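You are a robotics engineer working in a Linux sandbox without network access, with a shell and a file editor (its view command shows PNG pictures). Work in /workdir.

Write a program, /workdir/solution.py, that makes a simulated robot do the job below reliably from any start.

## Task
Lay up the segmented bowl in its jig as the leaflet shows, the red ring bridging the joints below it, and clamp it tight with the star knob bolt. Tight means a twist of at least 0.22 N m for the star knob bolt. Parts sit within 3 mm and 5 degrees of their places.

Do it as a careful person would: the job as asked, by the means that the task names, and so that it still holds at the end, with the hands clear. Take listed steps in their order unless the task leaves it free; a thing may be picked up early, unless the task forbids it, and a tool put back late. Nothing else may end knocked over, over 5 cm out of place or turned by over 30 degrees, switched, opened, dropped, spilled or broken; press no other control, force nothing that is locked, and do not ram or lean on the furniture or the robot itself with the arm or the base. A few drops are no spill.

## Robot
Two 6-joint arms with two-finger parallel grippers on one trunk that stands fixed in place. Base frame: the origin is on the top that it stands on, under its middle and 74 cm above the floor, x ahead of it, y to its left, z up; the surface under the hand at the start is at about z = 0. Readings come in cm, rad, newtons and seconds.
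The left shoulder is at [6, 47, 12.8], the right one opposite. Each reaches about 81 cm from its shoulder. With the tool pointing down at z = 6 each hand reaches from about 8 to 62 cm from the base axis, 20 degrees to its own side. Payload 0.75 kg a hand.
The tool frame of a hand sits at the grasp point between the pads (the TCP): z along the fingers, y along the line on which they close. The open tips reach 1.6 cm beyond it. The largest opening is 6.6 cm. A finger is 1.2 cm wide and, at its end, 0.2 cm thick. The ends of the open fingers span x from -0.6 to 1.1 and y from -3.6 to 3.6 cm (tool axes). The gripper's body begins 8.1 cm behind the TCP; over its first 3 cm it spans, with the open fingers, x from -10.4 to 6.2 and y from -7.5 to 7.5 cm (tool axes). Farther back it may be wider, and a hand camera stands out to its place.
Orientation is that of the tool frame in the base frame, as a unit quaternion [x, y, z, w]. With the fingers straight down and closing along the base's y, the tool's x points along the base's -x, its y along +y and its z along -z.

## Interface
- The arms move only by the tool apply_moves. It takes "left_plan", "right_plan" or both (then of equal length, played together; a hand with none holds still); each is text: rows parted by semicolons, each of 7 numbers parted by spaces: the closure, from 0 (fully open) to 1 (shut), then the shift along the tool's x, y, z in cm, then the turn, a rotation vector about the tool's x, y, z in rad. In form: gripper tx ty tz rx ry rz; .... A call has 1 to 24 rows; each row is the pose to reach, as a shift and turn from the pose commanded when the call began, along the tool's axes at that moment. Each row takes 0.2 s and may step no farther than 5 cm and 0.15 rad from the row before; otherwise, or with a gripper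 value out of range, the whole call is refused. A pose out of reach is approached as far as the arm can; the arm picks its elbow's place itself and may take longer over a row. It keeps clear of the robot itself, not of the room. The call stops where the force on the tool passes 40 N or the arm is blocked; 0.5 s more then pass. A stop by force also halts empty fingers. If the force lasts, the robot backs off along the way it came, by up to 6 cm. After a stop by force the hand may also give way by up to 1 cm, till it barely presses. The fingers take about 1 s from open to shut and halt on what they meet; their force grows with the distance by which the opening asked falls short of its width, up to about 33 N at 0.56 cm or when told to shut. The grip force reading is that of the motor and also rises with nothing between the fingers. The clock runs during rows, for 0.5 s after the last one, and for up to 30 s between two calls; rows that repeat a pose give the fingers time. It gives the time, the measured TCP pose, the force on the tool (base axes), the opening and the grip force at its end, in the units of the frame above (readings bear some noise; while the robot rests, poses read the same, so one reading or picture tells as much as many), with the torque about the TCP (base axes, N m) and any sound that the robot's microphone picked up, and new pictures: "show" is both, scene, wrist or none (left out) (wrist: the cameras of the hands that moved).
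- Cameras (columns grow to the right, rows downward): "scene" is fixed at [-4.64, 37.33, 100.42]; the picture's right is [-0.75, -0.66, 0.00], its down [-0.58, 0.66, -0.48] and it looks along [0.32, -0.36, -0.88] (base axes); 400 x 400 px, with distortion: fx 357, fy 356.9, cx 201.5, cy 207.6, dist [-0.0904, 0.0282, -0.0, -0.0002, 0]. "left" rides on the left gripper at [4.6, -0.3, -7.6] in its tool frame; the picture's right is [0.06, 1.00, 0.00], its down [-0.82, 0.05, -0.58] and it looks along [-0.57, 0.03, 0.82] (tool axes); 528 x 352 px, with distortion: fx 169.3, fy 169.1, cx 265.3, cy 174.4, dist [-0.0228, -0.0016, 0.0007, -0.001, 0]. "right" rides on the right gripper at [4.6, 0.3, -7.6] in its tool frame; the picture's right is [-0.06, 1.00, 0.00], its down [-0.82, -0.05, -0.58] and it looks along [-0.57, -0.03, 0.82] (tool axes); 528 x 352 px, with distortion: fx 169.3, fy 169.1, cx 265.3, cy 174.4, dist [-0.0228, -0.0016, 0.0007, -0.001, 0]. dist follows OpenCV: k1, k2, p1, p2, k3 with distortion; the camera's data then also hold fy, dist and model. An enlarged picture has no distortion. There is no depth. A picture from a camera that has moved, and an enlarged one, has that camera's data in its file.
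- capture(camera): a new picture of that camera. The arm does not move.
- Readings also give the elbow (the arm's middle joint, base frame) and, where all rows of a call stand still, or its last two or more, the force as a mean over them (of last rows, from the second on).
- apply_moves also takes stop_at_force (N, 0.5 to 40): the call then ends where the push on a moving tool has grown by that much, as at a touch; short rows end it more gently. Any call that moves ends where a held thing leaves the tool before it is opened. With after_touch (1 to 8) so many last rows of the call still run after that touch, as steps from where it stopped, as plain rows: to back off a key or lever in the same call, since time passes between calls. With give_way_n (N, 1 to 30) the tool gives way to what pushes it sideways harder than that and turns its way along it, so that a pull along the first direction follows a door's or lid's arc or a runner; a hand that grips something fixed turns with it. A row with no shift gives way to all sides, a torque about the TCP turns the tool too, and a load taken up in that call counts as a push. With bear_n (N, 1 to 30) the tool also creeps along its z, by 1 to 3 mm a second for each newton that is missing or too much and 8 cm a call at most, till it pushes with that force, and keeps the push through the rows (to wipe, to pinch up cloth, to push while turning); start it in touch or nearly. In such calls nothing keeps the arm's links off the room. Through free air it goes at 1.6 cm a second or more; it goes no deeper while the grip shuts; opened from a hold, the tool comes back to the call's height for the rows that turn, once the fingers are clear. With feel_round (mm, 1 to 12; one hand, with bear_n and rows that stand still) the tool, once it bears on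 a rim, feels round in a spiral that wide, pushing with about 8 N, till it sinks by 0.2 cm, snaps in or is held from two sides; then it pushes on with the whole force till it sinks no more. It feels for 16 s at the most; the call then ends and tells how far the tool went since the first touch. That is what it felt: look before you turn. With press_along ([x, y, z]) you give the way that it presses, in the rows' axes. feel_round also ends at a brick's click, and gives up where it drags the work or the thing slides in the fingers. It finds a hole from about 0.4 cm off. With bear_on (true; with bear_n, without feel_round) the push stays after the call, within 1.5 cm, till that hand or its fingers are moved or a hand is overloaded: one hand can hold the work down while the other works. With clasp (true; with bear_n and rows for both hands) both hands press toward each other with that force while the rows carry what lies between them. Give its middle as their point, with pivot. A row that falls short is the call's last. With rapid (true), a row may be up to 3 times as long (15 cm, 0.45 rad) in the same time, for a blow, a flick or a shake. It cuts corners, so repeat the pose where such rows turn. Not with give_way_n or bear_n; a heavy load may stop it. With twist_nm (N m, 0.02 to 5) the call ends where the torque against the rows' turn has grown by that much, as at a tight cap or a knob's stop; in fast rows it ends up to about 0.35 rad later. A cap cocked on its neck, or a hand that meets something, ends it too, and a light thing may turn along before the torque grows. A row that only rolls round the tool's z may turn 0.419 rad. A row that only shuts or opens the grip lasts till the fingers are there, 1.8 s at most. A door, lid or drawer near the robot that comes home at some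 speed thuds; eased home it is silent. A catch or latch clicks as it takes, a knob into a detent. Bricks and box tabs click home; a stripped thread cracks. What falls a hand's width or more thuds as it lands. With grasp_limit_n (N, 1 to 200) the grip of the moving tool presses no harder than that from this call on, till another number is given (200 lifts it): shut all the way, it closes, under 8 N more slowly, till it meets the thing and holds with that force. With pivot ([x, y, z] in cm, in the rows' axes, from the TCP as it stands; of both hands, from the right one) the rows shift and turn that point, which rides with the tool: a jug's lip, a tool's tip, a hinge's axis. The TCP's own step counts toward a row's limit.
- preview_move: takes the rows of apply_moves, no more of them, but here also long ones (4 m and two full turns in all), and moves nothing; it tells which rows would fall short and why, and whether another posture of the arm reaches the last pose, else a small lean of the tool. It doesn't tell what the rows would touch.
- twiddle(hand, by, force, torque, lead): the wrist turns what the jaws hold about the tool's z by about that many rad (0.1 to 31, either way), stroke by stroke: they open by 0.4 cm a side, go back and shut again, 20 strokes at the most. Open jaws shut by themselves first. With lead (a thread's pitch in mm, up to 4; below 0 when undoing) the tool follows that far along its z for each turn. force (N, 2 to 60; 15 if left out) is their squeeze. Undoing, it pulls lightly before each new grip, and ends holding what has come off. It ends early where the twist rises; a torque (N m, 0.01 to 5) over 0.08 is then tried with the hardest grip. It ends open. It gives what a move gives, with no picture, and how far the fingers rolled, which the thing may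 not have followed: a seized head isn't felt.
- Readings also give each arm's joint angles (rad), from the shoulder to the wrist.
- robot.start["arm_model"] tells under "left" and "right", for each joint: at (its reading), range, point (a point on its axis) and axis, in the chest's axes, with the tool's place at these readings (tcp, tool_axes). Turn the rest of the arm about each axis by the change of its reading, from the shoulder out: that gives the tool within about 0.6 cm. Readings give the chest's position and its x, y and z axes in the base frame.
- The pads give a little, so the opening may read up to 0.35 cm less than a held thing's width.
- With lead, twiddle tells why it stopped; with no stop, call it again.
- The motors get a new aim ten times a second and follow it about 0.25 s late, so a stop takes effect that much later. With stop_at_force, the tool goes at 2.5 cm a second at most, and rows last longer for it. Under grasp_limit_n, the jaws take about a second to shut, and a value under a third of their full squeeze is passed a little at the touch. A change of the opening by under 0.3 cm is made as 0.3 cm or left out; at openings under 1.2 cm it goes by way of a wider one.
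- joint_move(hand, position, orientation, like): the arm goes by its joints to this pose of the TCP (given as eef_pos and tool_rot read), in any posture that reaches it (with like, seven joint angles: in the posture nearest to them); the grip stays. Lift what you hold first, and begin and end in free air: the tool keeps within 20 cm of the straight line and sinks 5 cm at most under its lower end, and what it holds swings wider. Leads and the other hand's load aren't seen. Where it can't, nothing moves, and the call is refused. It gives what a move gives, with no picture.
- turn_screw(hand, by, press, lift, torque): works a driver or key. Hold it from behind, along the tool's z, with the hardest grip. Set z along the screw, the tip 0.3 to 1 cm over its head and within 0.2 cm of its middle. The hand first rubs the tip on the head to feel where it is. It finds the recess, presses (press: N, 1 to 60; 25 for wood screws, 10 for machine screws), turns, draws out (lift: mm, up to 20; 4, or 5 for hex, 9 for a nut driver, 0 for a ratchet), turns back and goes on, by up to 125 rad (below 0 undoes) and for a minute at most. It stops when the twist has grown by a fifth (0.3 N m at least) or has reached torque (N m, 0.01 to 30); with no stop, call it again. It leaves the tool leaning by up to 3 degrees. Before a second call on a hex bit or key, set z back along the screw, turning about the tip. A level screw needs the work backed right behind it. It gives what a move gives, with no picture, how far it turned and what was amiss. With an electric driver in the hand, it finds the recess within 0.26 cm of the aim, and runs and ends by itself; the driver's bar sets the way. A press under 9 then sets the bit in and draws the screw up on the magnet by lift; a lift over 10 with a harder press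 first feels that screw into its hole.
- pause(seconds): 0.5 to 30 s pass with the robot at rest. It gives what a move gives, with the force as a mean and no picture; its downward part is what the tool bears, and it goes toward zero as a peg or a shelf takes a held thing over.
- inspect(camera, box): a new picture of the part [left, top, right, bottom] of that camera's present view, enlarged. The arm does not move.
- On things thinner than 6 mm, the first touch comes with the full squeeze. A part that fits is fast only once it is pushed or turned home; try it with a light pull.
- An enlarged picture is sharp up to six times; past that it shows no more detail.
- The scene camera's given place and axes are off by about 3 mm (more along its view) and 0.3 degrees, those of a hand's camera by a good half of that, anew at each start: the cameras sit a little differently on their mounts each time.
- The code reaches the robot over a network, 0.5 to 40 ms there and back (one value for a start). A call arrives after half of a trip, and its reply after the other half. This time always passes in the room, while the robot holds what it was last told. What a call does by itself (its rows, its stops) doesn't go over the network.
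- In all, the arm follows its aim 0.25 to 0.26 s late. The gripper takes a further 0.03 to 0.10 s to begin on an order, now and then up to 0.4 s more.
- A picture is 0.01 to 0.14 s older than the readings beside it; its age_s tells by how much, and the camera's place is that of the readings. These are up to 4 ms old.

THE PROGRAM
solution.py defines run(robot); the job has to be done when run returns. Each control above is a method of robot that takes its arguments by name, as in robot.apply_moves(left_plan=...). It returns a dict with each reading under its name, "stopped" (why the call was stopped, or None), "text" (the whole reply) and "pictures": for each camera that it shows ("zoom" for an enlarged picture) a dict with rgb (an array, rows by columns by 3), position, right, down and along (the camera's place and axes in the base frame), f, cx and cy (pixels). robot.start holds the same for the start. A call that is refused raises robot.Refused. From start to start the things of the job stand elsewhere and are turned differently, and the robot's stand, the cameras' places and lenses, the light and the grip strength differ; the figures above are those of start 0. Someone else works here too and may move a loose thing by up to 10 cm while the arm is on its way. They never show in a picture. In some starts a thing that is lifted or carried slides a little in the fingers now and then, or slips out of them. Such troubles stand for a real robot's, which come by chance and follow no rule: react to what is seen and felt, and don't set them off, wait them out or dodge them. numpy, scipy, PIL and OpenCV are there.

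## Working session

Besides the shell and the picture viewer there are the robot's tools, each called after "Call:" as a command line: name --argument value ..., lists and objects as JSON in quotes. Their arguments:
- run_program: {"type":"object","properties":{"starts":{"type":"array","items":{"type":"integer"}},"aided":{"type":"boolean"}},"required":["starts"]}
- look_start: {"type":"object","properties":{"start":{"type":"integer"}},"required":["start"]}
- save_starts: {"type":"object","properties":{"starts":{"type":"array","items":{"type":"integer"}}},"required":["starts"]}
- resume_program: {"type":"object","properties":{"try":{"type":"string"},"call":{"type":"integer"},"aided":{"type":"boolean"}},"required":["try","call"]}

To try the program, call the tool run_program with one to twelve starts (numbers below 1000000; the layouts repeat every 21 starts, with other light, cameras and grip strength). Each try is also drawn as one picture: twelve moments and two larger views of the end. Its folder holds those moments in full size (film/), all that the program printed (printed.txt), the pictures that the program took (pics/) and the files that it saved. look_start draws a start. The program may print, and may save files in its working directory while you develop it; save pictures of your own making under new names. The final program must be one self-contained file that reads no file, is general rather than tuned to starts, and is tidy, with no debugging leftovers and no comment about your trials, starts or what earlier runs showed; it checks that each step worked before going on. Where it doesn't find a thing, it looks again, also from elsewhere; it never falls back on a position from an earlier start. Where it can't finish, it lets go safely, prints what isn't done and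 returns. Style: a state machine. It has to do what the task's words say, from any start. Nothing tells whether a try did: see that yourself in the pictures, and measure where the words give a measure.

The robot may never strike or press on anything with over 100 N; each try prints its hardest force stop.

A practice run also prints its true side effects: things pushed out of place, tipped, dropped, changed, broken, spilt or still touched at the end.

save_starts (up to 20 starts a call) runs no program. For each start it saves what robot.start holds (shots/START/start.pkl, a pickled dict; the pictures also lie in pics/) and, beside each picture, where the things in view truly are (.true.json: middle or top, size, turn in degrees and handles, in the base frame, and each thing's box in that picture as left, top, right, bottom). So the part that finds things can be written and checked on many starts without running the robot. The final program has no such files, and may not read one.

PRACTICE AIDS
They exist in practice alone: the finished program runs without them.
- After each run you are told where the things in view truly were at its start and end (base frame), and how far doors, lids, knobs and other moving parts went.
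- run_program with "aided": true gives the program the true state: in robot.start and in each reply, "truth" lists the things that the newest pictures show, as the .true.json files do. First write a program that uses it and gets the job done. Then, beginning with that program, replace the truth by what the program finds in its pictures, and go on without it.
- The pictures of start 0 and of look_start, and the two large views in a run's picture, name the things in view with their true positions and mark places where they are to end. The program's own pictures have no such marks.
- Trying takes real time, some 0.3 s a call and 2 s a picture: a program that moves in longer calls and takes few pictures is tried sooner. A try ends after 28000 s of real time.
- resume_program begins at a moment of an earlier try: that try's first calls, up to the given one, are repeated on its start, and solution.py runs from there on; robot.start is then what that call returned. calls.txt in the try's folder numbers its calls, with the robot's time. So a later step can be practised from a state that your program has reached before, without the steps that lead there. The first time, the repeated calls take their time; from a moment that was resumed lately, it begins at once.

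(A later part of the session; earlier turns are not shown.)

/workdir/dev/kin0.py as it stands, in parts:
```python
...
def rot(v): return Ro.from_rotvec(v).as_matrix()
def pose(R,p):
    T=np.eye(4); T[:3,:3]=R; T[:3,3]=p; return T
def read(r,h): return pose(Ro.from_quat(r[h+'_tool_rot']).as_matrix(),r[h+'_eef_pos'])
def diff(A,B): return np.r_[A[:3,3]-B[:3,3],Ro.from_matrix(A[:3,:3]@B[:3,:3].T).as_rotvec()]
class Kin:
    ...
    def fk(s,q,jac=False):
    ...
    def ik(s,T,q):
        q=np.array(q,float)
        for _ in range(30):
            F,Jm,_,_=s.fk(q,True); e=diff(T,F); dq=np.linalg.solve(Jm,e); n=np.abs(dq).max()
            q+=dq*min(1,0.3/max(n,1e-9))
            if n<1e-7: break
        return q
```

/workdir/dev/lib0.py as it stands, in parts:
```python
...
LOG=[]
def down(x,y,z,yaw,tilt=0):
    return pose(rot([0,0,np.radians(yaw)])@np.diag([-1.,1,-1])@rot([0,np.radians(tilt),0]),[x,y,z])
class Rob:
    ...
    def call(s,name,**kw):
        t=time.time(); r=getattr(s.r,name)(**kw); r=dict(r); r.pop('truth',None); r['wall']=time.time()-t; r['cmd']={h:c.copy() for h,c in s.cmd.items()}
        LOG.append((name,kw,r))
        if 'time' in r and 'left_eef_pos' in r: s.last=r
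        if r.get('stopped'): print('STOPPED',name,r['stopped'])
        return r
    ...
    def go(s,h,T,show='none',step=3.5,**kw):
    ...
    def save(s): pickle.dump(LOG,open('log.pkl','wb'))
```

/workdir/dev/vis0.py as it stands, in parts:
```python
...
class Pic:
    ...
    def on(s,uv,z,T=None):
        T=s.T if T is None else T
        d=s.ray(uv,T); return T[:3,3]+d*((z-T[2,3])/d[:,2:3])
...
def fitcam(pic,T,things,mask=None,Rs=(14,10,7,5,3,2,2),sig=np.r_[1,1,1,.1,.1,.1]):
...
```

Call:
run_program --starts '[0,3,8]'

```text
start 0: the program ran to its end; ended at 171 s after 132 calls; force stops 0; side effects: none; picture: runs/006_start0/film.png
truly, at the start (base frame, cm): dark segment middle [31.3, 27.0, 1.0], turned -41.0 degrees; pale segment middle [25.9, -26.8, 1.0], turned 139.0 degrees; dark segment middle [45.7, -10.3, 1.0], turned 79.0 degrees; pale segment middle [47.3, 13.2, 1.0], turned -161.0 degrees; dark segment middle [45.8, 0.8, 1.0], turned 140.0 degrees; pale segment middle [26.6, 7.9, 1.0], turned 134.0 degrees; dark segment middle [42.4, -39.3, 1.0], turned 21.0 degrees; pale segment middle [52.6, -52.4, 1.0], turned 4.0 degrees; red segment middle [32.3, -36.7, 1.0], turned -69.0 degrees; red segment middle [16.7, 30.6, 1.0], turned -63.0 degrees; red segment middle [12.1, 5.8, 1.0], turned 58.0 degrees; red segment middle [54.1, 22.4, 1.0], turned -31.0 degrees; red segment middle [17.3, -21.7, 1.0], turned -19.0 degrees; red segment middle [30.9, -55.7, 1.0], turned 118.0 degrees; red segment middle [28.8, 17.5, 1.0], turned -36.0 degrees; bowl foot middle [46.3, 36.4, 1.4], turned -90.0 degrees
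truly, at the end (base frame, cm): dark segment middle [31.3, 27.0, 1.0], turned -41.0 degrees; pale segment middle [25.9, -26.8, 1.0], turned 139.0 degrees; dark segment middle [45.7, -10.3, 1.0], turned 79.0 degrees; pale segment middle [47.3, 13.2, 1.0], turned -161.0 degrees; dark segment middle [45.8, 0.8, 1.0], turned 140.0 degrees; pale segment middle [26.6, 7.9, 1.0], turned 134.0 degrees; dark segment middle [42.4, -39.3, 1.0], turned 21.0 degrees; pale segment middle [52.6, -52.4, 1.0], turned 4.0 degrees; red segment middle [32.3, -36.7, 1.0], turned -69.0 degrees; red segment middle [16.7, 30.6, 1.0], turned -63.0 degrees; red segment middle [12.1, 5.8, 1.0], turned 58.0 degrees; red segment middle [50.8, -36.6, 1.0], turned 3.0 degrees; red segment middle [54.1, 22.4, 1.0], turned -31.0 degrees; red segment middle [17.3, -21.7, 1.0], turned -19.0 degrees; red segment middle [30.9, -55.7, 1.0], turned 118.0 degrees; red segment middle [28.8, 17.5, 1.0], turned -36.0 degrees

start 3: the program ran to its end; ended at 169 s after 132 calls; force stops 0; side effects: none; picture: runs/006_start3/film.png
truly, at the start (base frame, cm): dark segment middle [28.7, 9.3, 1.0], turned 164.0 degrees; pale segment middle [20.1, -18.6, 1.0], turned -119.0 degrees; dark segment middle [19.6, 37.2, 1.0], turned -166.0 degrees; pale segment middle [46.6, 13.5, 1.0], turned -163.0 degrees; dark segment middle [30.3, -40.9, 1.0], turned -5.0 degrees; pale segment middle [45.8, -2.0, 1.0], turned 111.0 degrees; dark segment middle [28.4, -54.7, 1.0], turned -12.0 degrees; pale segment middle [30.1, -30.6, 1.0], turned -15.0 degrees; red segment middle [7.5, -33.4, 1.0], turned 50.0 degrees; red segment middle [26.5, 22.1, 1.0], turned 167.0 degrees; red segment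 middle [13.4, 2.2, 1.0], turned 120.0 degrees; red segment middle [46.5, -51.0, 1.0], turned 103.0 degrees; red segment middle [17.0, 22.3, 1.0], turned 106.0 degrees; red segment middle [39.2, -28.3, 1.0], turned 62.0 degrees; red segment middle [42.3, -19.1, 1.0], turned -100.0 degrees; red segment middle [40.2, 9.4, 1.0], turned 172.0 degrees
truly, at the end (base frame, cm): dark segment middle [28.7, 9.3, 1.0], turned 164.0 degrees; pale segment middle [20.1, -18.6, 1.0], turned -119.0 degrees; dark segment middle [19.6, 37.2, 1.0], turned -166.0 degrees; pale segment middle [46.6, 13.5, 1.0], turned -163.0 degrees; dark segment middle [30.3, -40.9, 1.0], turned -5.0 degrees; pale segment middle [45.8, -2.0, 1.0], turned 111.0 degrees; dark segment middle [28.4, -54.7, 1.0], turned -12.0 degrees; pale segment middle [30.1, -30.6, 1.0], turned -15.0 degrees; red segment middle [7.5, -33.4, 1.0], turned 50.0 degrees; red segment middle [26.5, 22.1, 1.0], turned 167.0 degrees; red segment middle [13.4, 2.2, 1.0], turned 120.0 degrees; red segment middle [46.5, -51.0, 1.0], turned 103.0 degrees; red segment middle [17.0, 22.3, 1.0], turned 106.0 degrees; red segment middle [39.2, -28.3, 1.0], turned 62.0 degrees; red segment middle [42.3, -19.1, 1.0], turned -100.0 degrees; red segment middle [40.2, 9.4, 1.0], turned 172.0 degrees

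start 8: the program ran to its end; ended at 167 s after 132 calls; force stops 0; side effects: none; picture: runs/006_start8/film.png
truly, at the start (base frame, cm): dark segment middle [47.8, 21.2, 1.0], turned -79.0 degrees; pale segment middle [60.0, -42.4, 1.0], turned 146.0 degrees; dark segment middle [46.0, -11.3, 1.0], turned 91.0 degrees; pale segment middle [14.0, 23.5, 1.0], turned -36.0 degrees; dark segment middle [43.8, -19.5, 1.0], turned 92.0 degrees; pale segment middle [33.8, 14.2, 1.0], turned -150.0 degrees; dark segment middle [42.7, -26.8, 1.0], turned 33.0 degrees; pale segment middle [30.4, -23.7, 1.0], turned 172.0 degrees; red segment middle [14.1, -12.3, 1.0], turned -9.0 degrees; red segment middle [13.0, 11.3, 1.0], turned -164.0 degrees; red segment middle [20.5, 8.9, 1.0], turned 108.0 degrees; red segment middle [23.5, -50.1, 1.0], turned -62.0 degrees; red segment middle [42.5, 36.3, 1.0], turned -88.0 degrees; red segment middle [43.4, -39.2, 1.0], turned -20.0 degrees; red segment middle [11.1, -24.5, 1.0], turned 126.0 degrees; red segment middle [32.6, 25.2, 1.0], turned -123.0 degrees
truly, at the end (base frame, cm): dark segment middle [47.8, 21.2, 1.0], turned -79.0 degrees; pale segment middle [60.0, -42.4, 1.0], turned 146.0 degrees; dark segment middle [46.0, -11.3, 1.0], turned 91.0 degrees; pale segment middle [14.0, 23.5, 1.0], turned -36.0 degrees; dark segment middle [43.8, -19.5, 1.0], turned 92.0 degrees; pale segment middle [33.8, 14.2, 1.0], turned -150.0 degrees; dark segment middle [42.7, -26.8, 1.0], turned 33.0 degrees; pale segment middle [30.4, -23.7, 1.0], turned 172.0 degrees; red segment middle [14.1, -12.3, 1.0], turned -9.0 degrees; red segment middle [13.0, 11.3, 1.0], turned -164.0 degrees; red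 segment middle [20.5, 8.9, 1.0], turned 108.0 degrees; red segment middle [23.5, -50.1, 1.0], turned -62.0 degrees; red segment middle [42.5, 36.3, 1.0], turned -88.0 degrees; red segment middle [43.4, -39.2, 1.0], turned -20.0 degrees; red segment middle [11.1, -24.5, 1.0], turned 126.0 degrees; red segment middle [32.6, 25.2, 1.0], turned -123.0 degrees
```

```bash
cd /workdir/dev; cat > plot.py <<'E'
import numpy as np, cv2
def scatter(sets,w=400,h=260,title='',xr=None,yr=None):
    im=np.full((h,w,3),255,np.uint8); X=np.concatenate([s[0] for s in sets]);Y=np.concatenate([s[1] for s in sets])
    xr=xr or (X.min(),X.max()); yr=yr or (Y.min(),Y.max())
    f=lambda x,y:(int(30+(x-xr[0])/(xr[1]-xr[0])*(w-40)),int(h-20-(y-yr[0])/(yr[1]-yr[0])*(h-40)))
    for r,ax in((xr,0),(yr,1)):
        st=10**np.floor(np.log10((r[1]-r[0])/2)); st*=2 if (r[1]-r[0])/st>8 else 1
        for v in np.arange(np.ceil(r[0]/st)*st,r[1],st):
            a,b=(f(v,yr[0]),f(v,yr[1])) if ax==0 else (f(xr[0],v),f(xr[1],v)); cv2.line(im,a,b,(220,220,220)); cv2.putText(im,f'{v:g}',(a[0]-8,a[1]+14) if ax==0 else (0,a[1]+4),0,.33,(0,0,0))
    for (x,y),c in zip(sets,[(200,0,0),(0,0,220),(0,150,0),(150,0,150),(0,150,200)]*4):
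        for a,b in zip(x,y): cv2.circle(im,f(a,b),2,c,-1)
    cv2.putText(im,title,(40,12),0,.45,(0,0,0)); return im
E
cat > t5.py <<'E'
from kin0 import *
from plot import *
import pickle
def fine(K,r,h):
    q=np.array(r[h+'_joint angles'])[J]; F,Jm,_,_=K.fk(q,True); W=np.r_[[1/.006]*3,[1/.0007]*3]
    A=np.vstack([Jm*W[:,None],np.eye(6)/.0007]); return q+np.linalg.lstsq(A,np.r_[diff(read(r,h),F)*W,np.zeros(6)],rcond=None)[0]
if __name__=='__main__':
  rows=[]
  for s,h in((0,'right'),(3,'right'),(8,'right'),(8,'left')):
    L=pickle.load(open(f'../runs/006_start{s}/log.pkl','rb')); K=Kin(L[0][2],h); Q=[];C=[]
    for n,k,r in L[3:]:
        q=fine(K,r,h); Q.append(q); C.append(K.ik(r['cmd'][h],q))
    Q=np.array(Q)*1e3;C=np.array(C)*1e3; pre=C[1:]-Q[:-1]; post=C[1:]-Q[1:]; n=np.arange(1,len(Q)); a=n%5==0; b=(n//5)%2==0
    rows.append(np.hstack([scatter([(pre[m,j],post[m,j]) for m in (a,~a&b,~a&~b)],270,250,f's{s} {h} j{j}',xr=(-50,50) if j%5 else (-20,20)) for j in range(6)]))
  cv2.imwrite('../v/a.png',np.vstack(rows))
E
python3 t5.py
```

```text
(no output)
```

View /workdir/v/a.png

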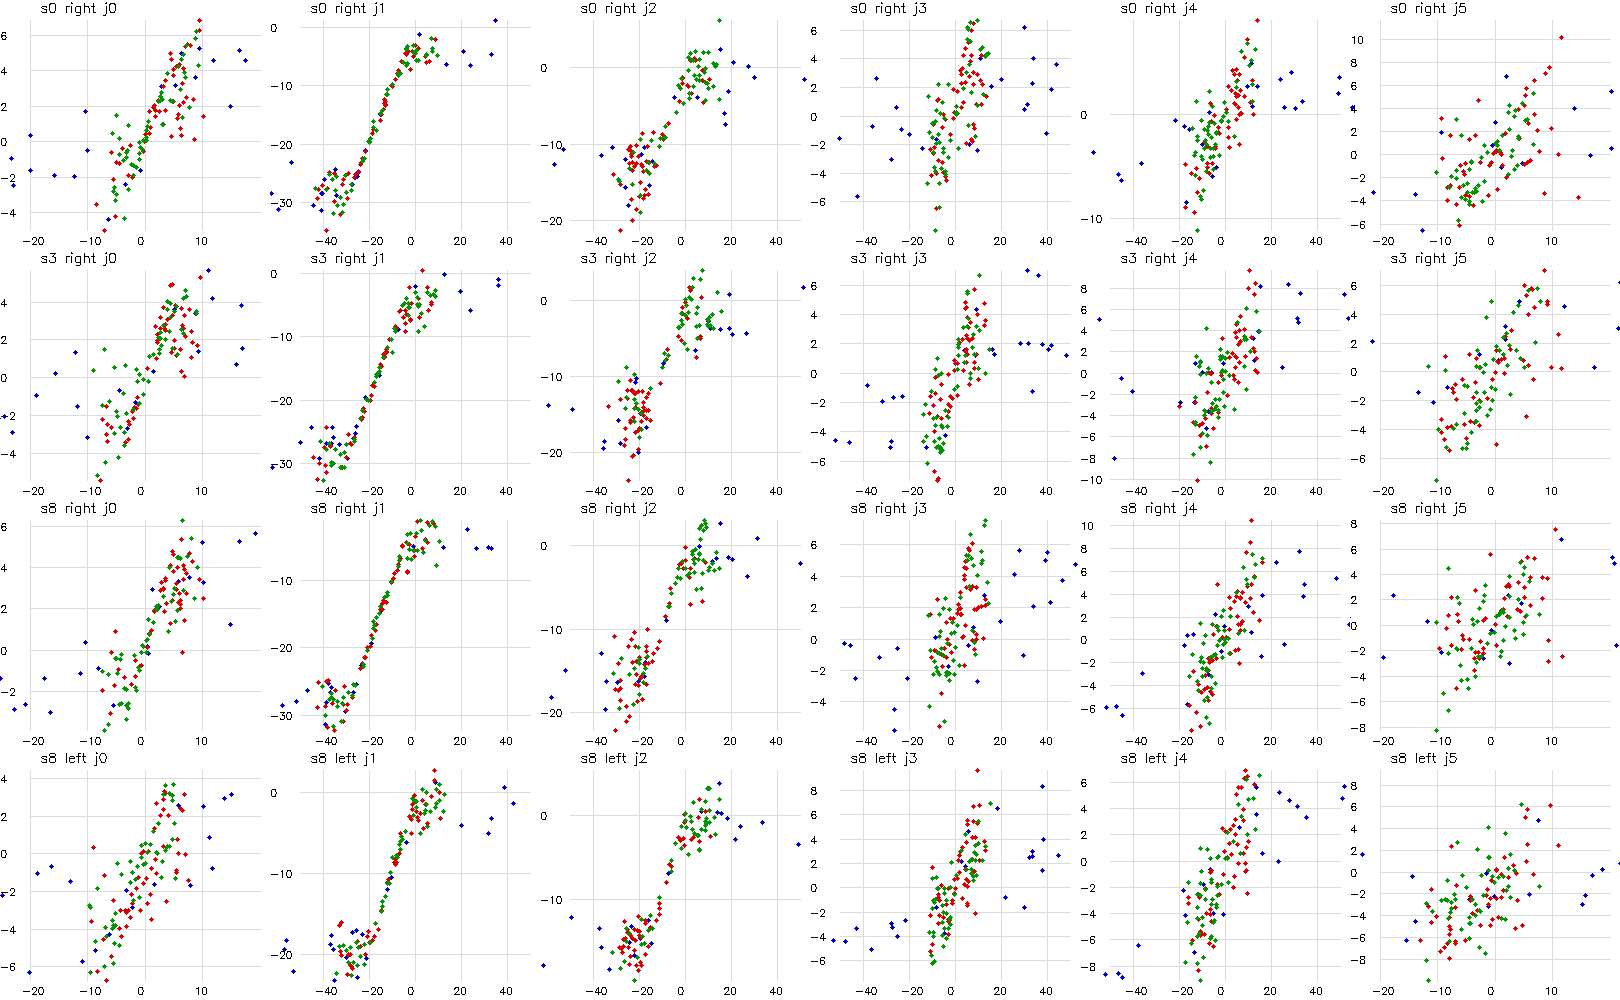

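```bash
cd /workdir/dev; cat > t6.py <<'E'
from t5 import *
np.set_printoptions(precision=1,suppress=True,linewidth=200)
rows=[]
s,h=0,'right'
L=pickle.load(open(f'../runs/006_start{s}/log.pkl','rb')); K=Kin(L[0][2],h); Q=[];C=[];Tq=[]
for n,k,r in L[3:]:
    q=fine(K,r,h); Q.append(q); C.append(K.ik(r['cmd'][h],q)); Jm=K.fk(q,True)[1]; Tq.append(Jm.T@np.r_[np.array(r[h+'_mean force'])/100,r[h+'_wrist_torque']])
Q=np.array(Q)*1e3;C=np.array(C)*1e3;Tq=np.array(Tq); post=C-Q; dq=np.r_[[np.zeros(6)],np.diff(Q,axis=0)]; n=np.arange(len(Q))
rows.append(np.hstack([scatter([(n[m],post[m,j]) for m in (dq[:,j]>2,dq[:,j]<-2)],270,250,f'time j{j}') for j in range(6)]))
rows.append(np.hstack([scatter([(Tq[m,j],post[m,j]) for m in (dq[:,j]>2,dq[:,j]<-2,np.abs(dq[:,j])<=2)],270,250,f'torque j{j}') for j in range(6)]))
rows.append(np.hstack([scatter([(Q[m,j],post[m,j]) for m in (dq[:,j]>2,dq[:,j]<-2)],270,250,f'q j{j}') for j in range(6)]))
cv2.imwrite('../v/a.png',np.vstack(rows))
for i in range(20,35): print(C[i]-C[i-1],dq[i],post[i])
E
python3 t6.py
```

```text
[  9.6 -20.2 -32.4 -21.7  15.6  23.6] [  1.4   0.5 -24.9 -22.5  11.6  19.7] [  5.  -24.9 -11.4  -0.9   2.7   5.5]
[ 3.  11.9  2.  -4.1 -9.1  0.3] [ 2.5  0.2 -0.1 -5.1 -7.5  6.4] [  5.4 -13.2  -9.3   0.1   1.   -0.7]
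[ 4.1  5.8 11.6 -0.1 -3.7  0.5] [ 3.3  0.   1.3 -0.2 -0.9 -0.3] [ 6.3 -7.4  1.   0.2 -1.7  0.1]
[ 3.3  3.8  9.8 -9.4 -1.3  5.2] [ 2.7  0.1 12.4 -6.6 -1.8  0.1] [ 6.9 -3.7 -1.6 -2.6 -1.2  5.2]
[ 0.3  5.3  6.  -4.9 -9.8  4.7] [ 4.7  5.3  3.5 -8.6 -4.8  7.5] [ 2.5 -3.6  1.   1.1 -6.1  2.3]
[-30.7 -50.1  16.5  56.   -0.8 -33.1] [-28.2 -30.6  24.8  55.4  -7.1 -30.8] [ -0.  -23.2  -7.4   1.7   0.2  -0. ]
[ 4.4 11.4  9.4 -9.6 -9.3 -4.5] [ 2.1 -1.1  5.3 -6.  -5.8 -3.2] [  2.3 -10.7  -3.4  -1.9  -3.3  -1.3]
[ 4.3  3.5  2.  -6.7 -7.1 -1. ] [ 1.7  0.7 -0.  -4.7 -2.6 -2. ] [ 4.9 -7.9 -1.4 -3.9 -7.8 -0.3]
[ 2.  12.7  7.9 -5.8 -1.9 -3.2] [ 3.   9.7  5.4 -8.1 -5.4 -0.5] [ 3.9 -4.8  1.1 -1.5 -4.4 -2.9]
[ 2.6  1.2 13.7 -5.7 -0.1 -4.6] [ 5.1  0.2 19.  -9.4 -3.5 -5.7] [ 1.4 -3.8 -4.1  2.2 -0.9 -1.9]
[ 13.5  -3.2 -76.4 -27.7  31.4   1.3] [ 12.8   1.3 -69.  -26.1  30.   -1.3] [  2.   -8.3 -11.5   0.6   0.5   0.8]
[ 0.4  7.  10.4  1.8  3.9  0.4] [ 0.   2.8  0.4 -0.8  2.4  1.1] [ 2.3 -4.1 -1.4  3.2  2.   0.1]
[3.6 1.2 5.5 8.7 4.7 5.5] [ 3.9  1.2  2.9  9.7  4.4 -0.2] [ 2.  -4.   1.2  2.2  2.3  5.8]
[ 3.8 12.8  1.8  0.7  0.7  5.2] [ 4.4 10.8  6.4  2.4  0.7 10.9] [ 1.5 -2.  -3.4  0.6  2.3  0.1]
[3.2 7.  2.3 6.7 3.2 4.3] [ 4.4 10.9  1.   1.3  2.3  2.9] [ 0.3 -6.  -2.1  6.   3.2  1.4]
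```

View /workdir/v/a.png

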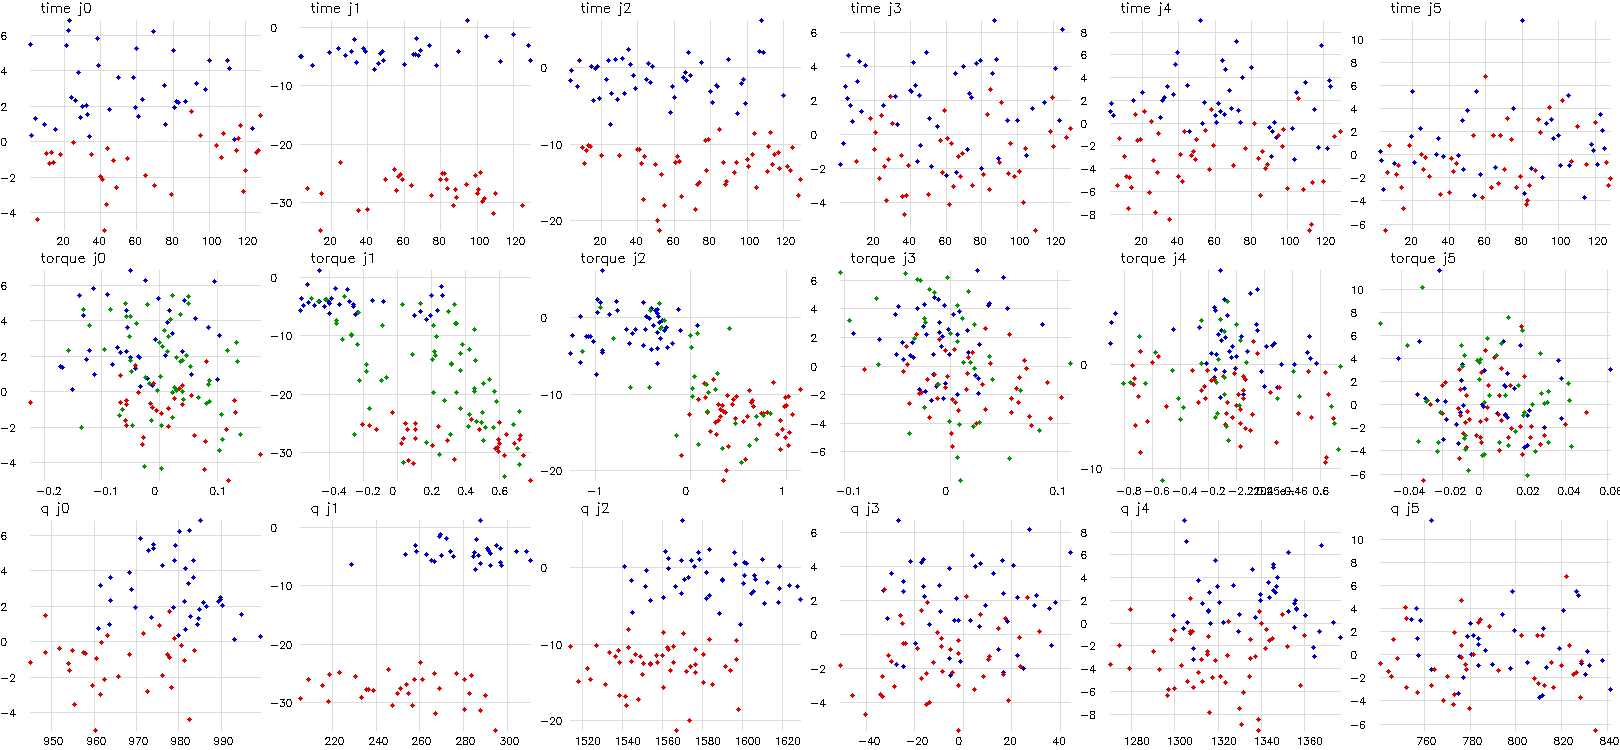

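```bash
cd /workdir/dev; cat > t7.py <<'E'
from t5 import *
from scipy.optimize import least_squares
np.set_printoptions(precision=2,suppress=True,linewidth=200)
for s,h in((0,'right'),(3,'right'),(8,'right'),(8,'left'),(0,'left'),(4,'right')):
    L=pickle.load(open(f'../runs/006_start{s}/log.pkl' if s!=4 else '../runs/004_start0/log.pkl','rb')); K=Kin(L[0][2],h); Q=[];C=[]
    Cm=pose(np.diag([-1.,1,-1]),L[0][2]['right_eef_pos'])
    for n,k,r in L[3:]:
        if n!='apply_moves': continue
        if s==4:
            d=np.array(k['right_plan'].split(';')[-1].split(),float)[1:]; Cm=Cm@pose(rot(d[3:]),d[:3])
        else: Cm=r['cmd'][h]
        q=fine(K,r,h); Q.append(q); C.append(K.ik(Cm,q))
    Q=np.array(Q)[2:];C=np.array(C)[2:]; Jm=K.fk(Q[5],True)[1]
    def res(x):
        b,d=x[:6]/1e3,x[6:]/1e3; return np.clip(Q[:-1],C[1:]-b-d,C[1:]-b+d)-Q[1:]
    x=least_squares(lambda x:res(x).ravel()*1e3,np.r_[np.mean(C-Q,0)*1e3,2,11,6,2,3,2]).x; e=res(x); t=e@Jm.T
    print(s,h,'bias',x[:6],'dead',x[6:],'\n   rms mrad',e.std(0)*1e3,'task mm/mrad',t.std(0)*[10,10,10,1e3,1e3,1e3])
    if s==0 and h=='right': print(np.corrcoef(e.T)); print('autocorr',[round(np.corrcoef(e[1:,j],e[:-1,j])[0,1],2) for j in range(6)])
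E
python3 t7.py
```

```text
0 right bias [  0.98 -16.16  -7.18   0.3   -0.55   0.43] dead [ 2.45 11.96  6.13  2.34  3.12  2.1 ] 
   rms mrad [1.42 1.7  2.56 2.26 2.54 2.66] task mm/mrad [0.61 0.51 0.72 2.61 2.25 2.34]
[[ 1.    0.14  0.08 -0.46 -0.02  0.46]
 [ 0.14  1.   -0.51 -0.23  0.38  0.18]
 [ 0.08 -0.51  1.    0.23 -0.61 -0.03]
 [-0.46 -0.23  0.23  1.   -0.17 -0.4 ]
 [-0.02  0.38 -0.61 -0.17  1.   -0.08]
 [ 0.46  0.18 -0.03 -0.4  -0.08  1.  ]]
autocorr [np.float64(0.11), np.float64(0.03), np.float64(0.21), np.float64(-0.07), np.float64(0.09), np.float64(-0.12)]
3 right bias [  0.34 -16.54  -8.56  -0.48   0.33   0.35] dead [ 2.33 11.86  6.45  2.92  3.18  2.67] 
   rms mrad [1.4  1.81 2.75 1.83 2.82 2.2 ] task mm/mrad [0.55 0.61 0.69 2.62 1.97 2.08]
8 right bias [  0.79 -16.25  -8.49   0.92   0.5    0.5 ] dead [ 2.44 11.83  6.88  2.05  3.29  1.57] 
   rms mrad [1.14 1.57 2.32 2.13 2.64 2.56] task mm/mrad [0.48 0.5  0.64 2.45 2.23 2.32]
8 left bias [ -1.38 -10.65  -7.8    0.16  -0.71  -1.88] dead [2.33 9.08 7.18 2.74 3.49 2.03] 
   rms mrad [1.67 1.58 1.91 2.1  2.45 2.86] task mm/mrad [0.49 0.45 0.55 2.23 2.36 2.52]
0 left bias [ -0.56 -11.28  -7.43   0.36  -0.18  -0.63] dead [2.67 8.9  5.28 2.17 2.25 1.97] 
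   rms mrad [1.53 1.77 2.18 2.03 2.69 2.47] task mm/mrad [0.51 0.48 0.52 2.22 2.35 2.24]
4 right bias [  0.8  -10.22   9.31  -1.37 -21.51   4.72] dead [ 3.11 14.62  8.56  2.    4.75  2.83] 
   rms mrad [0.63 0.61 2.1  0.38 1.37 0.68] task mm/mrad [0.32 0.42 0.56 1.22 0.95 0.29]
```

```bash
cd /workdir
cat > dev/e4.py <<'E'
def run(robot):
    R=Rob(robot)
    def zoom(h,p,rad):
        r=R.last; 
        pic=LOG[-1][2]['pictures'][h] if h in LOG[-1][2].get('pictures',{}) else None
        d=np.array(p)-pic['position']; z=d@pic['along']; u=pic['cx']+pic['f']*(d@pic['right'])/z; v=pic['cy']+pic['f']*(d@pic['down'])/z; s=pic['f']*rad/z
        R.call('inspect',camera=h,box=[int(max(0,u-1.5*s)),int(max(0,v-s)),int(min(528,u+1.5*s)),int(min(352,v+s))])
    try:
        R.go('left',down(30,50,25,0))
        for x,y,z,yaw,p,rad in [(44,-26,9,0,(42,-26,1),5),(42,-25,9,-90,(42,-26,1),6),(46,-22,9,40,(42,-26,1),6),(38,-30,9,90,(42,-28,1),6),(25,-42,9,0,(22,-41,1),3.5),(26,-38,9,-80,(22,-41,1),3.5),(40,-42,13,0,(38,-46,3),5),(42,-46,13,-60,(38,-46,3),5)]:
            r=R.go('right',down(x,y,z,yaw),show='wrist'); zoom('right',p,rad)
        for x,y,z,yaw,p,rad in [(50,33,10,0,(46.3,36.4,2),7),(48,36,10,-60,(46.3,36.4,2),7),(42,42,10,70,(46.3,36.4,2),7)]:
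            r=R.go('left',down(x,y,z,yaw),show='wrist'); zoom('left',p,rad)
        R.go('left',down(34,15,22,0)); R.go('right',down(31.5,-7,12,0))
        for g in(0,.15,.3,.45,.6,.8,1):
            r=R.call('apply_moves',right_plan=f'{g} 0 0 0 0 0 0',show='wrist'); print(g,r['right_grip_width'],r['right_grip_force'],r['time'])
            if g in(0,.45): R.call('inspect',camera='right',box=[180,95,350,205])
        R.g['right']=0.3
        R.go('right',down(25,10,45,0,0)) if 0 else None
        R.go('right',down(36,-12,22,-90)); R.go('left',down(30,22,14,-90,-70),show='wrist')
        R.go('right',down(36,-12,22,0)); R.call('capture',camera='left')
    finally: R.save()
E
cat dev/kin0.py dev/lib0.py dev/e4.py > solution.py; cd dev; python3 -c "
from t2 import *
p=Pic(L[25][2]['pictures']['zoom']); T,q,n,H=fitcam(p,p.T,th,Rs=(6,4,3,2,2),sig=np.r_[.3,.3,.5,.005,.005,.005])
print(p.on([[146.5,177],[197,144],[309.5,168.5]],1.2,T),p.on([[257.5,89]],5,T))
"
```

```text
[[ 43.84 -19.42   1.2 ]
 [ 41.83 -30.99   1.2 ]
 [ 23.4  -39.79   1.2 ]] [[ 39.8  -45.58   5.  ]]
```

```bash
cd /workdir; sed -i 's/(22,-41,1)/(23.4,-39.8,1)/g; s/(38,-46,3)/(39.8,-45.6,3)/g; s/(42,-26,1)/(42.8,-25.5,1)/g; s/(25,-42,9,0/(26,-40,9,0/' dev/e4.py; cat dev/kin0.py dev/lib0.py dev/e4.py > solution.py
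```

```text
(no output)
```

Call:
run_program --starts '[0]'

```text
start 0: the program ran to its end; ended at 58 s after 39 calls; force stops 0; side effects: none; picture: runs/007_start0/film.png
truly, at the start (base frame, cm): dark segment middle [31.3, 27.0, 1.0], turned -41.0 degrees; pale segment middle [25.9, -26.8, 1.0], turned 139.0 degrees; dark segment middle [45.7, -10.3, 1.0], turned 79.0 degrees; pale segment middle [47.3, 13.2, 1.0], turned -161.0 degrees; dark segment middle [45.8, 0.8, 1.0], turned 140.0 degrees; pale segment middle [26.6, 7.9, 1.0], turned 134.0 degrees; dark segment middle [42.4, -39.3, 1.0], turned 21.0 degrees; pale segment middle [52.6, -52.4, 1.0], turned 4.0 degrees; red segment middle [32.3, -36.7, 1.0], turned -69.0 degrees; red segment middle [16.7, 30.6, 1.0], turned -63.0 degrees; red segment middle [12.1, 5.8, 1.0], turned 58.0 degrees; red segment middle [54.1, 22.4, 1.0], turned -31.0 degrees; red segment middle [17.3, -21.7, 1.0], turned -19.0 degrees; red segment middle [30.9, -55.7, 1.0], turned 118.0 degrees; red segment middle [28.8, 17.5, 1.0], turned -36.0 degrees; bowl foot middle [46.3, 36.4, 1.4], turned -90.0 degrees
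truly, at the end (base frame, cm): dark segment middle [31.3, 27.0, 1.0], turned -41.0 degrees; pale segment middle [25.9, -26.8, 1.0], turned 139.0 degrees; dark segment middle [45.7, -10.3, 1.0], turned 79.0 degrees; pale segment middle [47.3, 13.2, 1.0], turned -161.0 degrees; dark segment middle [45.8, 0.8, 1.0], turned 140.0 degrees; pale segment middle [26.6, 7.9, 1.0], turned 134.0 degrees; dark segment middle [42.4, -39.3, 1.0], turned 21.0 degrees; pale segment middle [52.6, -52.4, 1.0], turned 4.0 degrees; red segment middle [32.3, -36.7, 1.0], turned -69.0 degrees; red segment middle [16.7, 30.6, 1.0], turned -63.0 degrees; red segment middle [12.1, 5.8, 1.0], turned 58.0 degrees; red segment middle [50.8, -36.6, 1.0], turned 3.0 degrees; red segment middle [54.1, 22.4, 1.0], turned -31.0 degrees; red segment middle [17.3, -21.7, 1.0], turned -19.0 degrees; red segment middle [30.9, -55.7, 1.0], turned 118.0 degrees; red segment middle [28.8, 17.5, 1.0], turned -36.0 degrees
0 6.6 0.1 40.8
0.15 5.59 0.1 41.8
0.3 4.61 0.1 42.7
0.45 3.6 0.1 43.6
0.6 2.59 0.1 44.6
0.8 1.3 0.1 45.5
1 0.0 25.3 46.5
```

```bash
cd /workdir; python3 -c "
import pickle,cv2,numpy as np
L=pickle.load(open('runs/007_start0/log.pkl','rb'))
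ims={}
for i,(n,k,r) in enumerate(L):
    for c,p in r.get('pictures',{}).items():
        if i: ims[i]=p['rgb'][:352]; print(i,c,end='; ')
z=[i for i,(n,k,r) in enumerate(L) if n=='inspect']
sel=[z[0],z[1],z[4],z[6],z[8],z[11],z[12],z[12]-1,len(L)-1]
g=np.vstack([np.hstack([ims[i] for i in sel[r*3:r*3+3]]) for r in range(3)])
cv2.imwrite('v/a.png',(255*(g[:,:,::-1]/255.)**.75).astype(np.uint8))
"
```

```text
2 right; 3 zoom; 4 right; 5 zoom; 6 right; 7 zoom; 8 right; 9 zoom; 10 right; 11 zoom; 12 right; 13 zoom; 14 right; 15 zoom; 16 right; 17 zoom; 18 left; 19 zoom; 20 left; 21 zoom; 22 left; 23 zoom; 26 right; 27 zoom; 28 right; 29 right; 30 right; 31 zoom; 32 right; 33 right; 34 right; 37 left; 39 left; 
```

View /workdir/v/a.png

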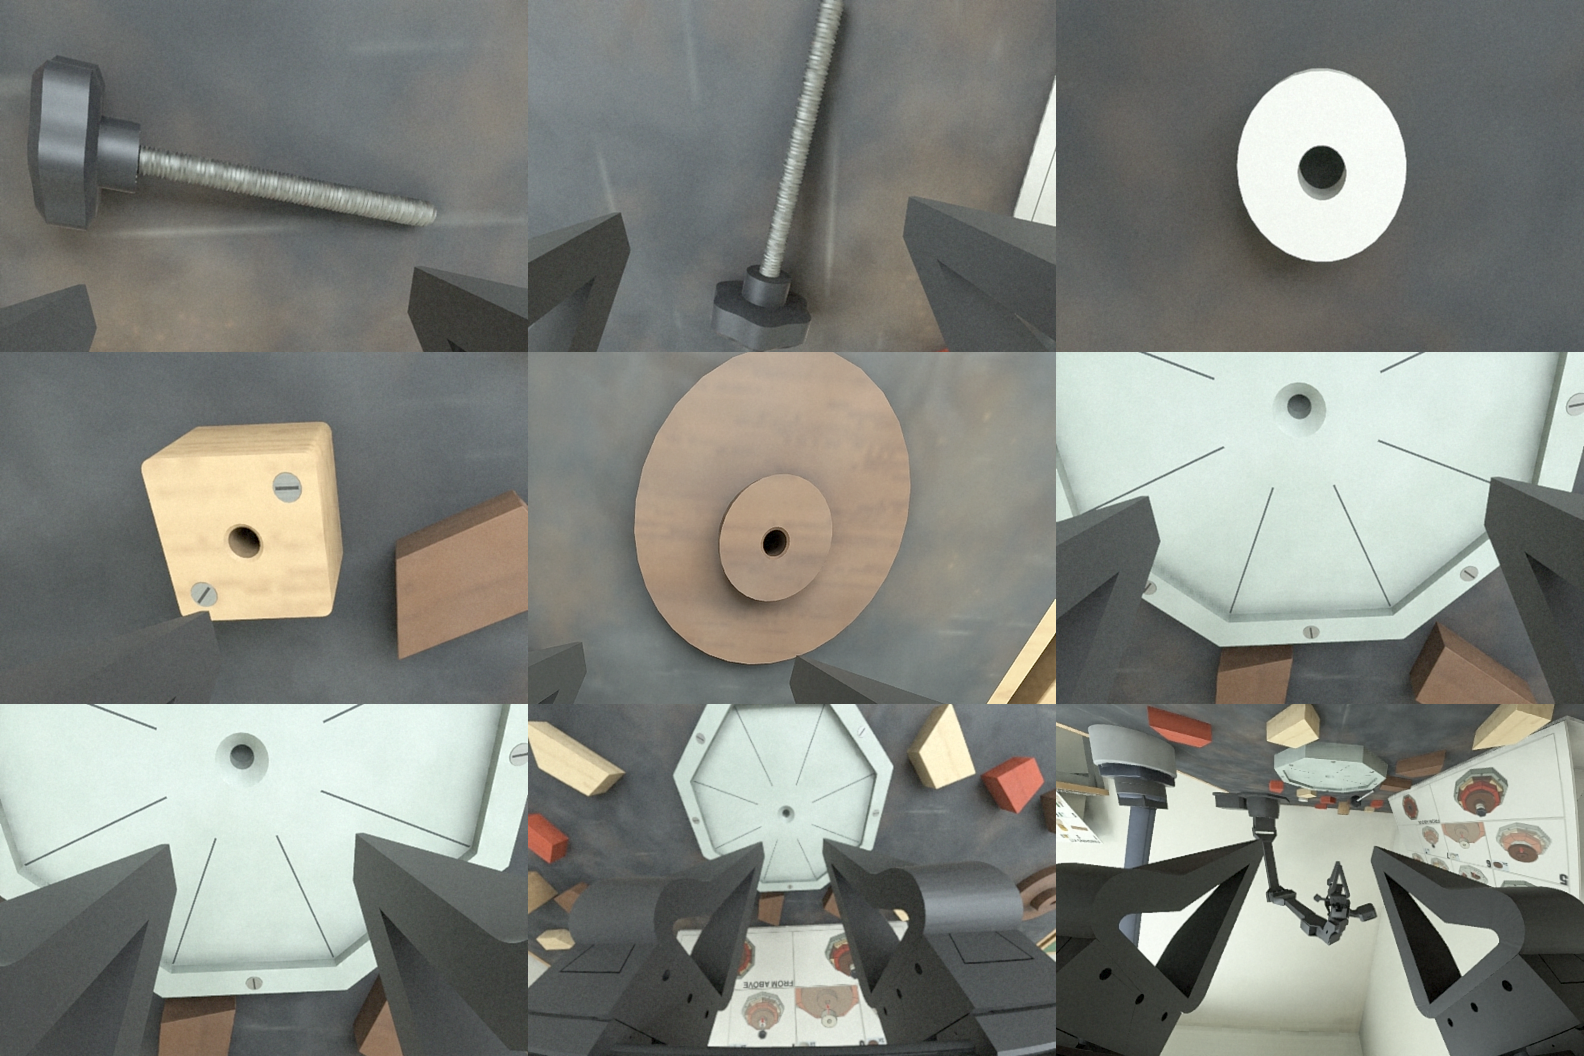

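```bash
cd /workdir; python3 -c "
import pickle,cv2,numpy as np
L=pickle.load(open('runs/007_start0/log.pkl','rb'))
out=[]
for i in (26,30):
    im=L[i][2]['pictures']['right']['rgb'][110:352]
    im=(255*(im/255.)**.55).astype(np.uint8); im=cv2.resize(im,None,fx=3,fy=3,interpolation=cv2.INTER_CUBIC)
    for x in range(0,528,20): cv2.line(im,(x*3+1,0),(x*3+1,8),(255,255,0)); cv2.putText(im,str(x),(x*3-8,20),0,.35,(255,255,0))
    for y in range(120,352,20):
        cv2.putText(im,str(y),(0,(y-110)*3+4),0,.35,(255,255,0))
        for x in range(0,528,20): cv2.circle(im,(x*3+1,(y-110)*3+1),1,(0,255,0),-1)
    out.append(im[:,:])
cv2.imwrite('v/a.png',np.vstack(out)[:,:,::-1])
"
```

```text
(no output)
```

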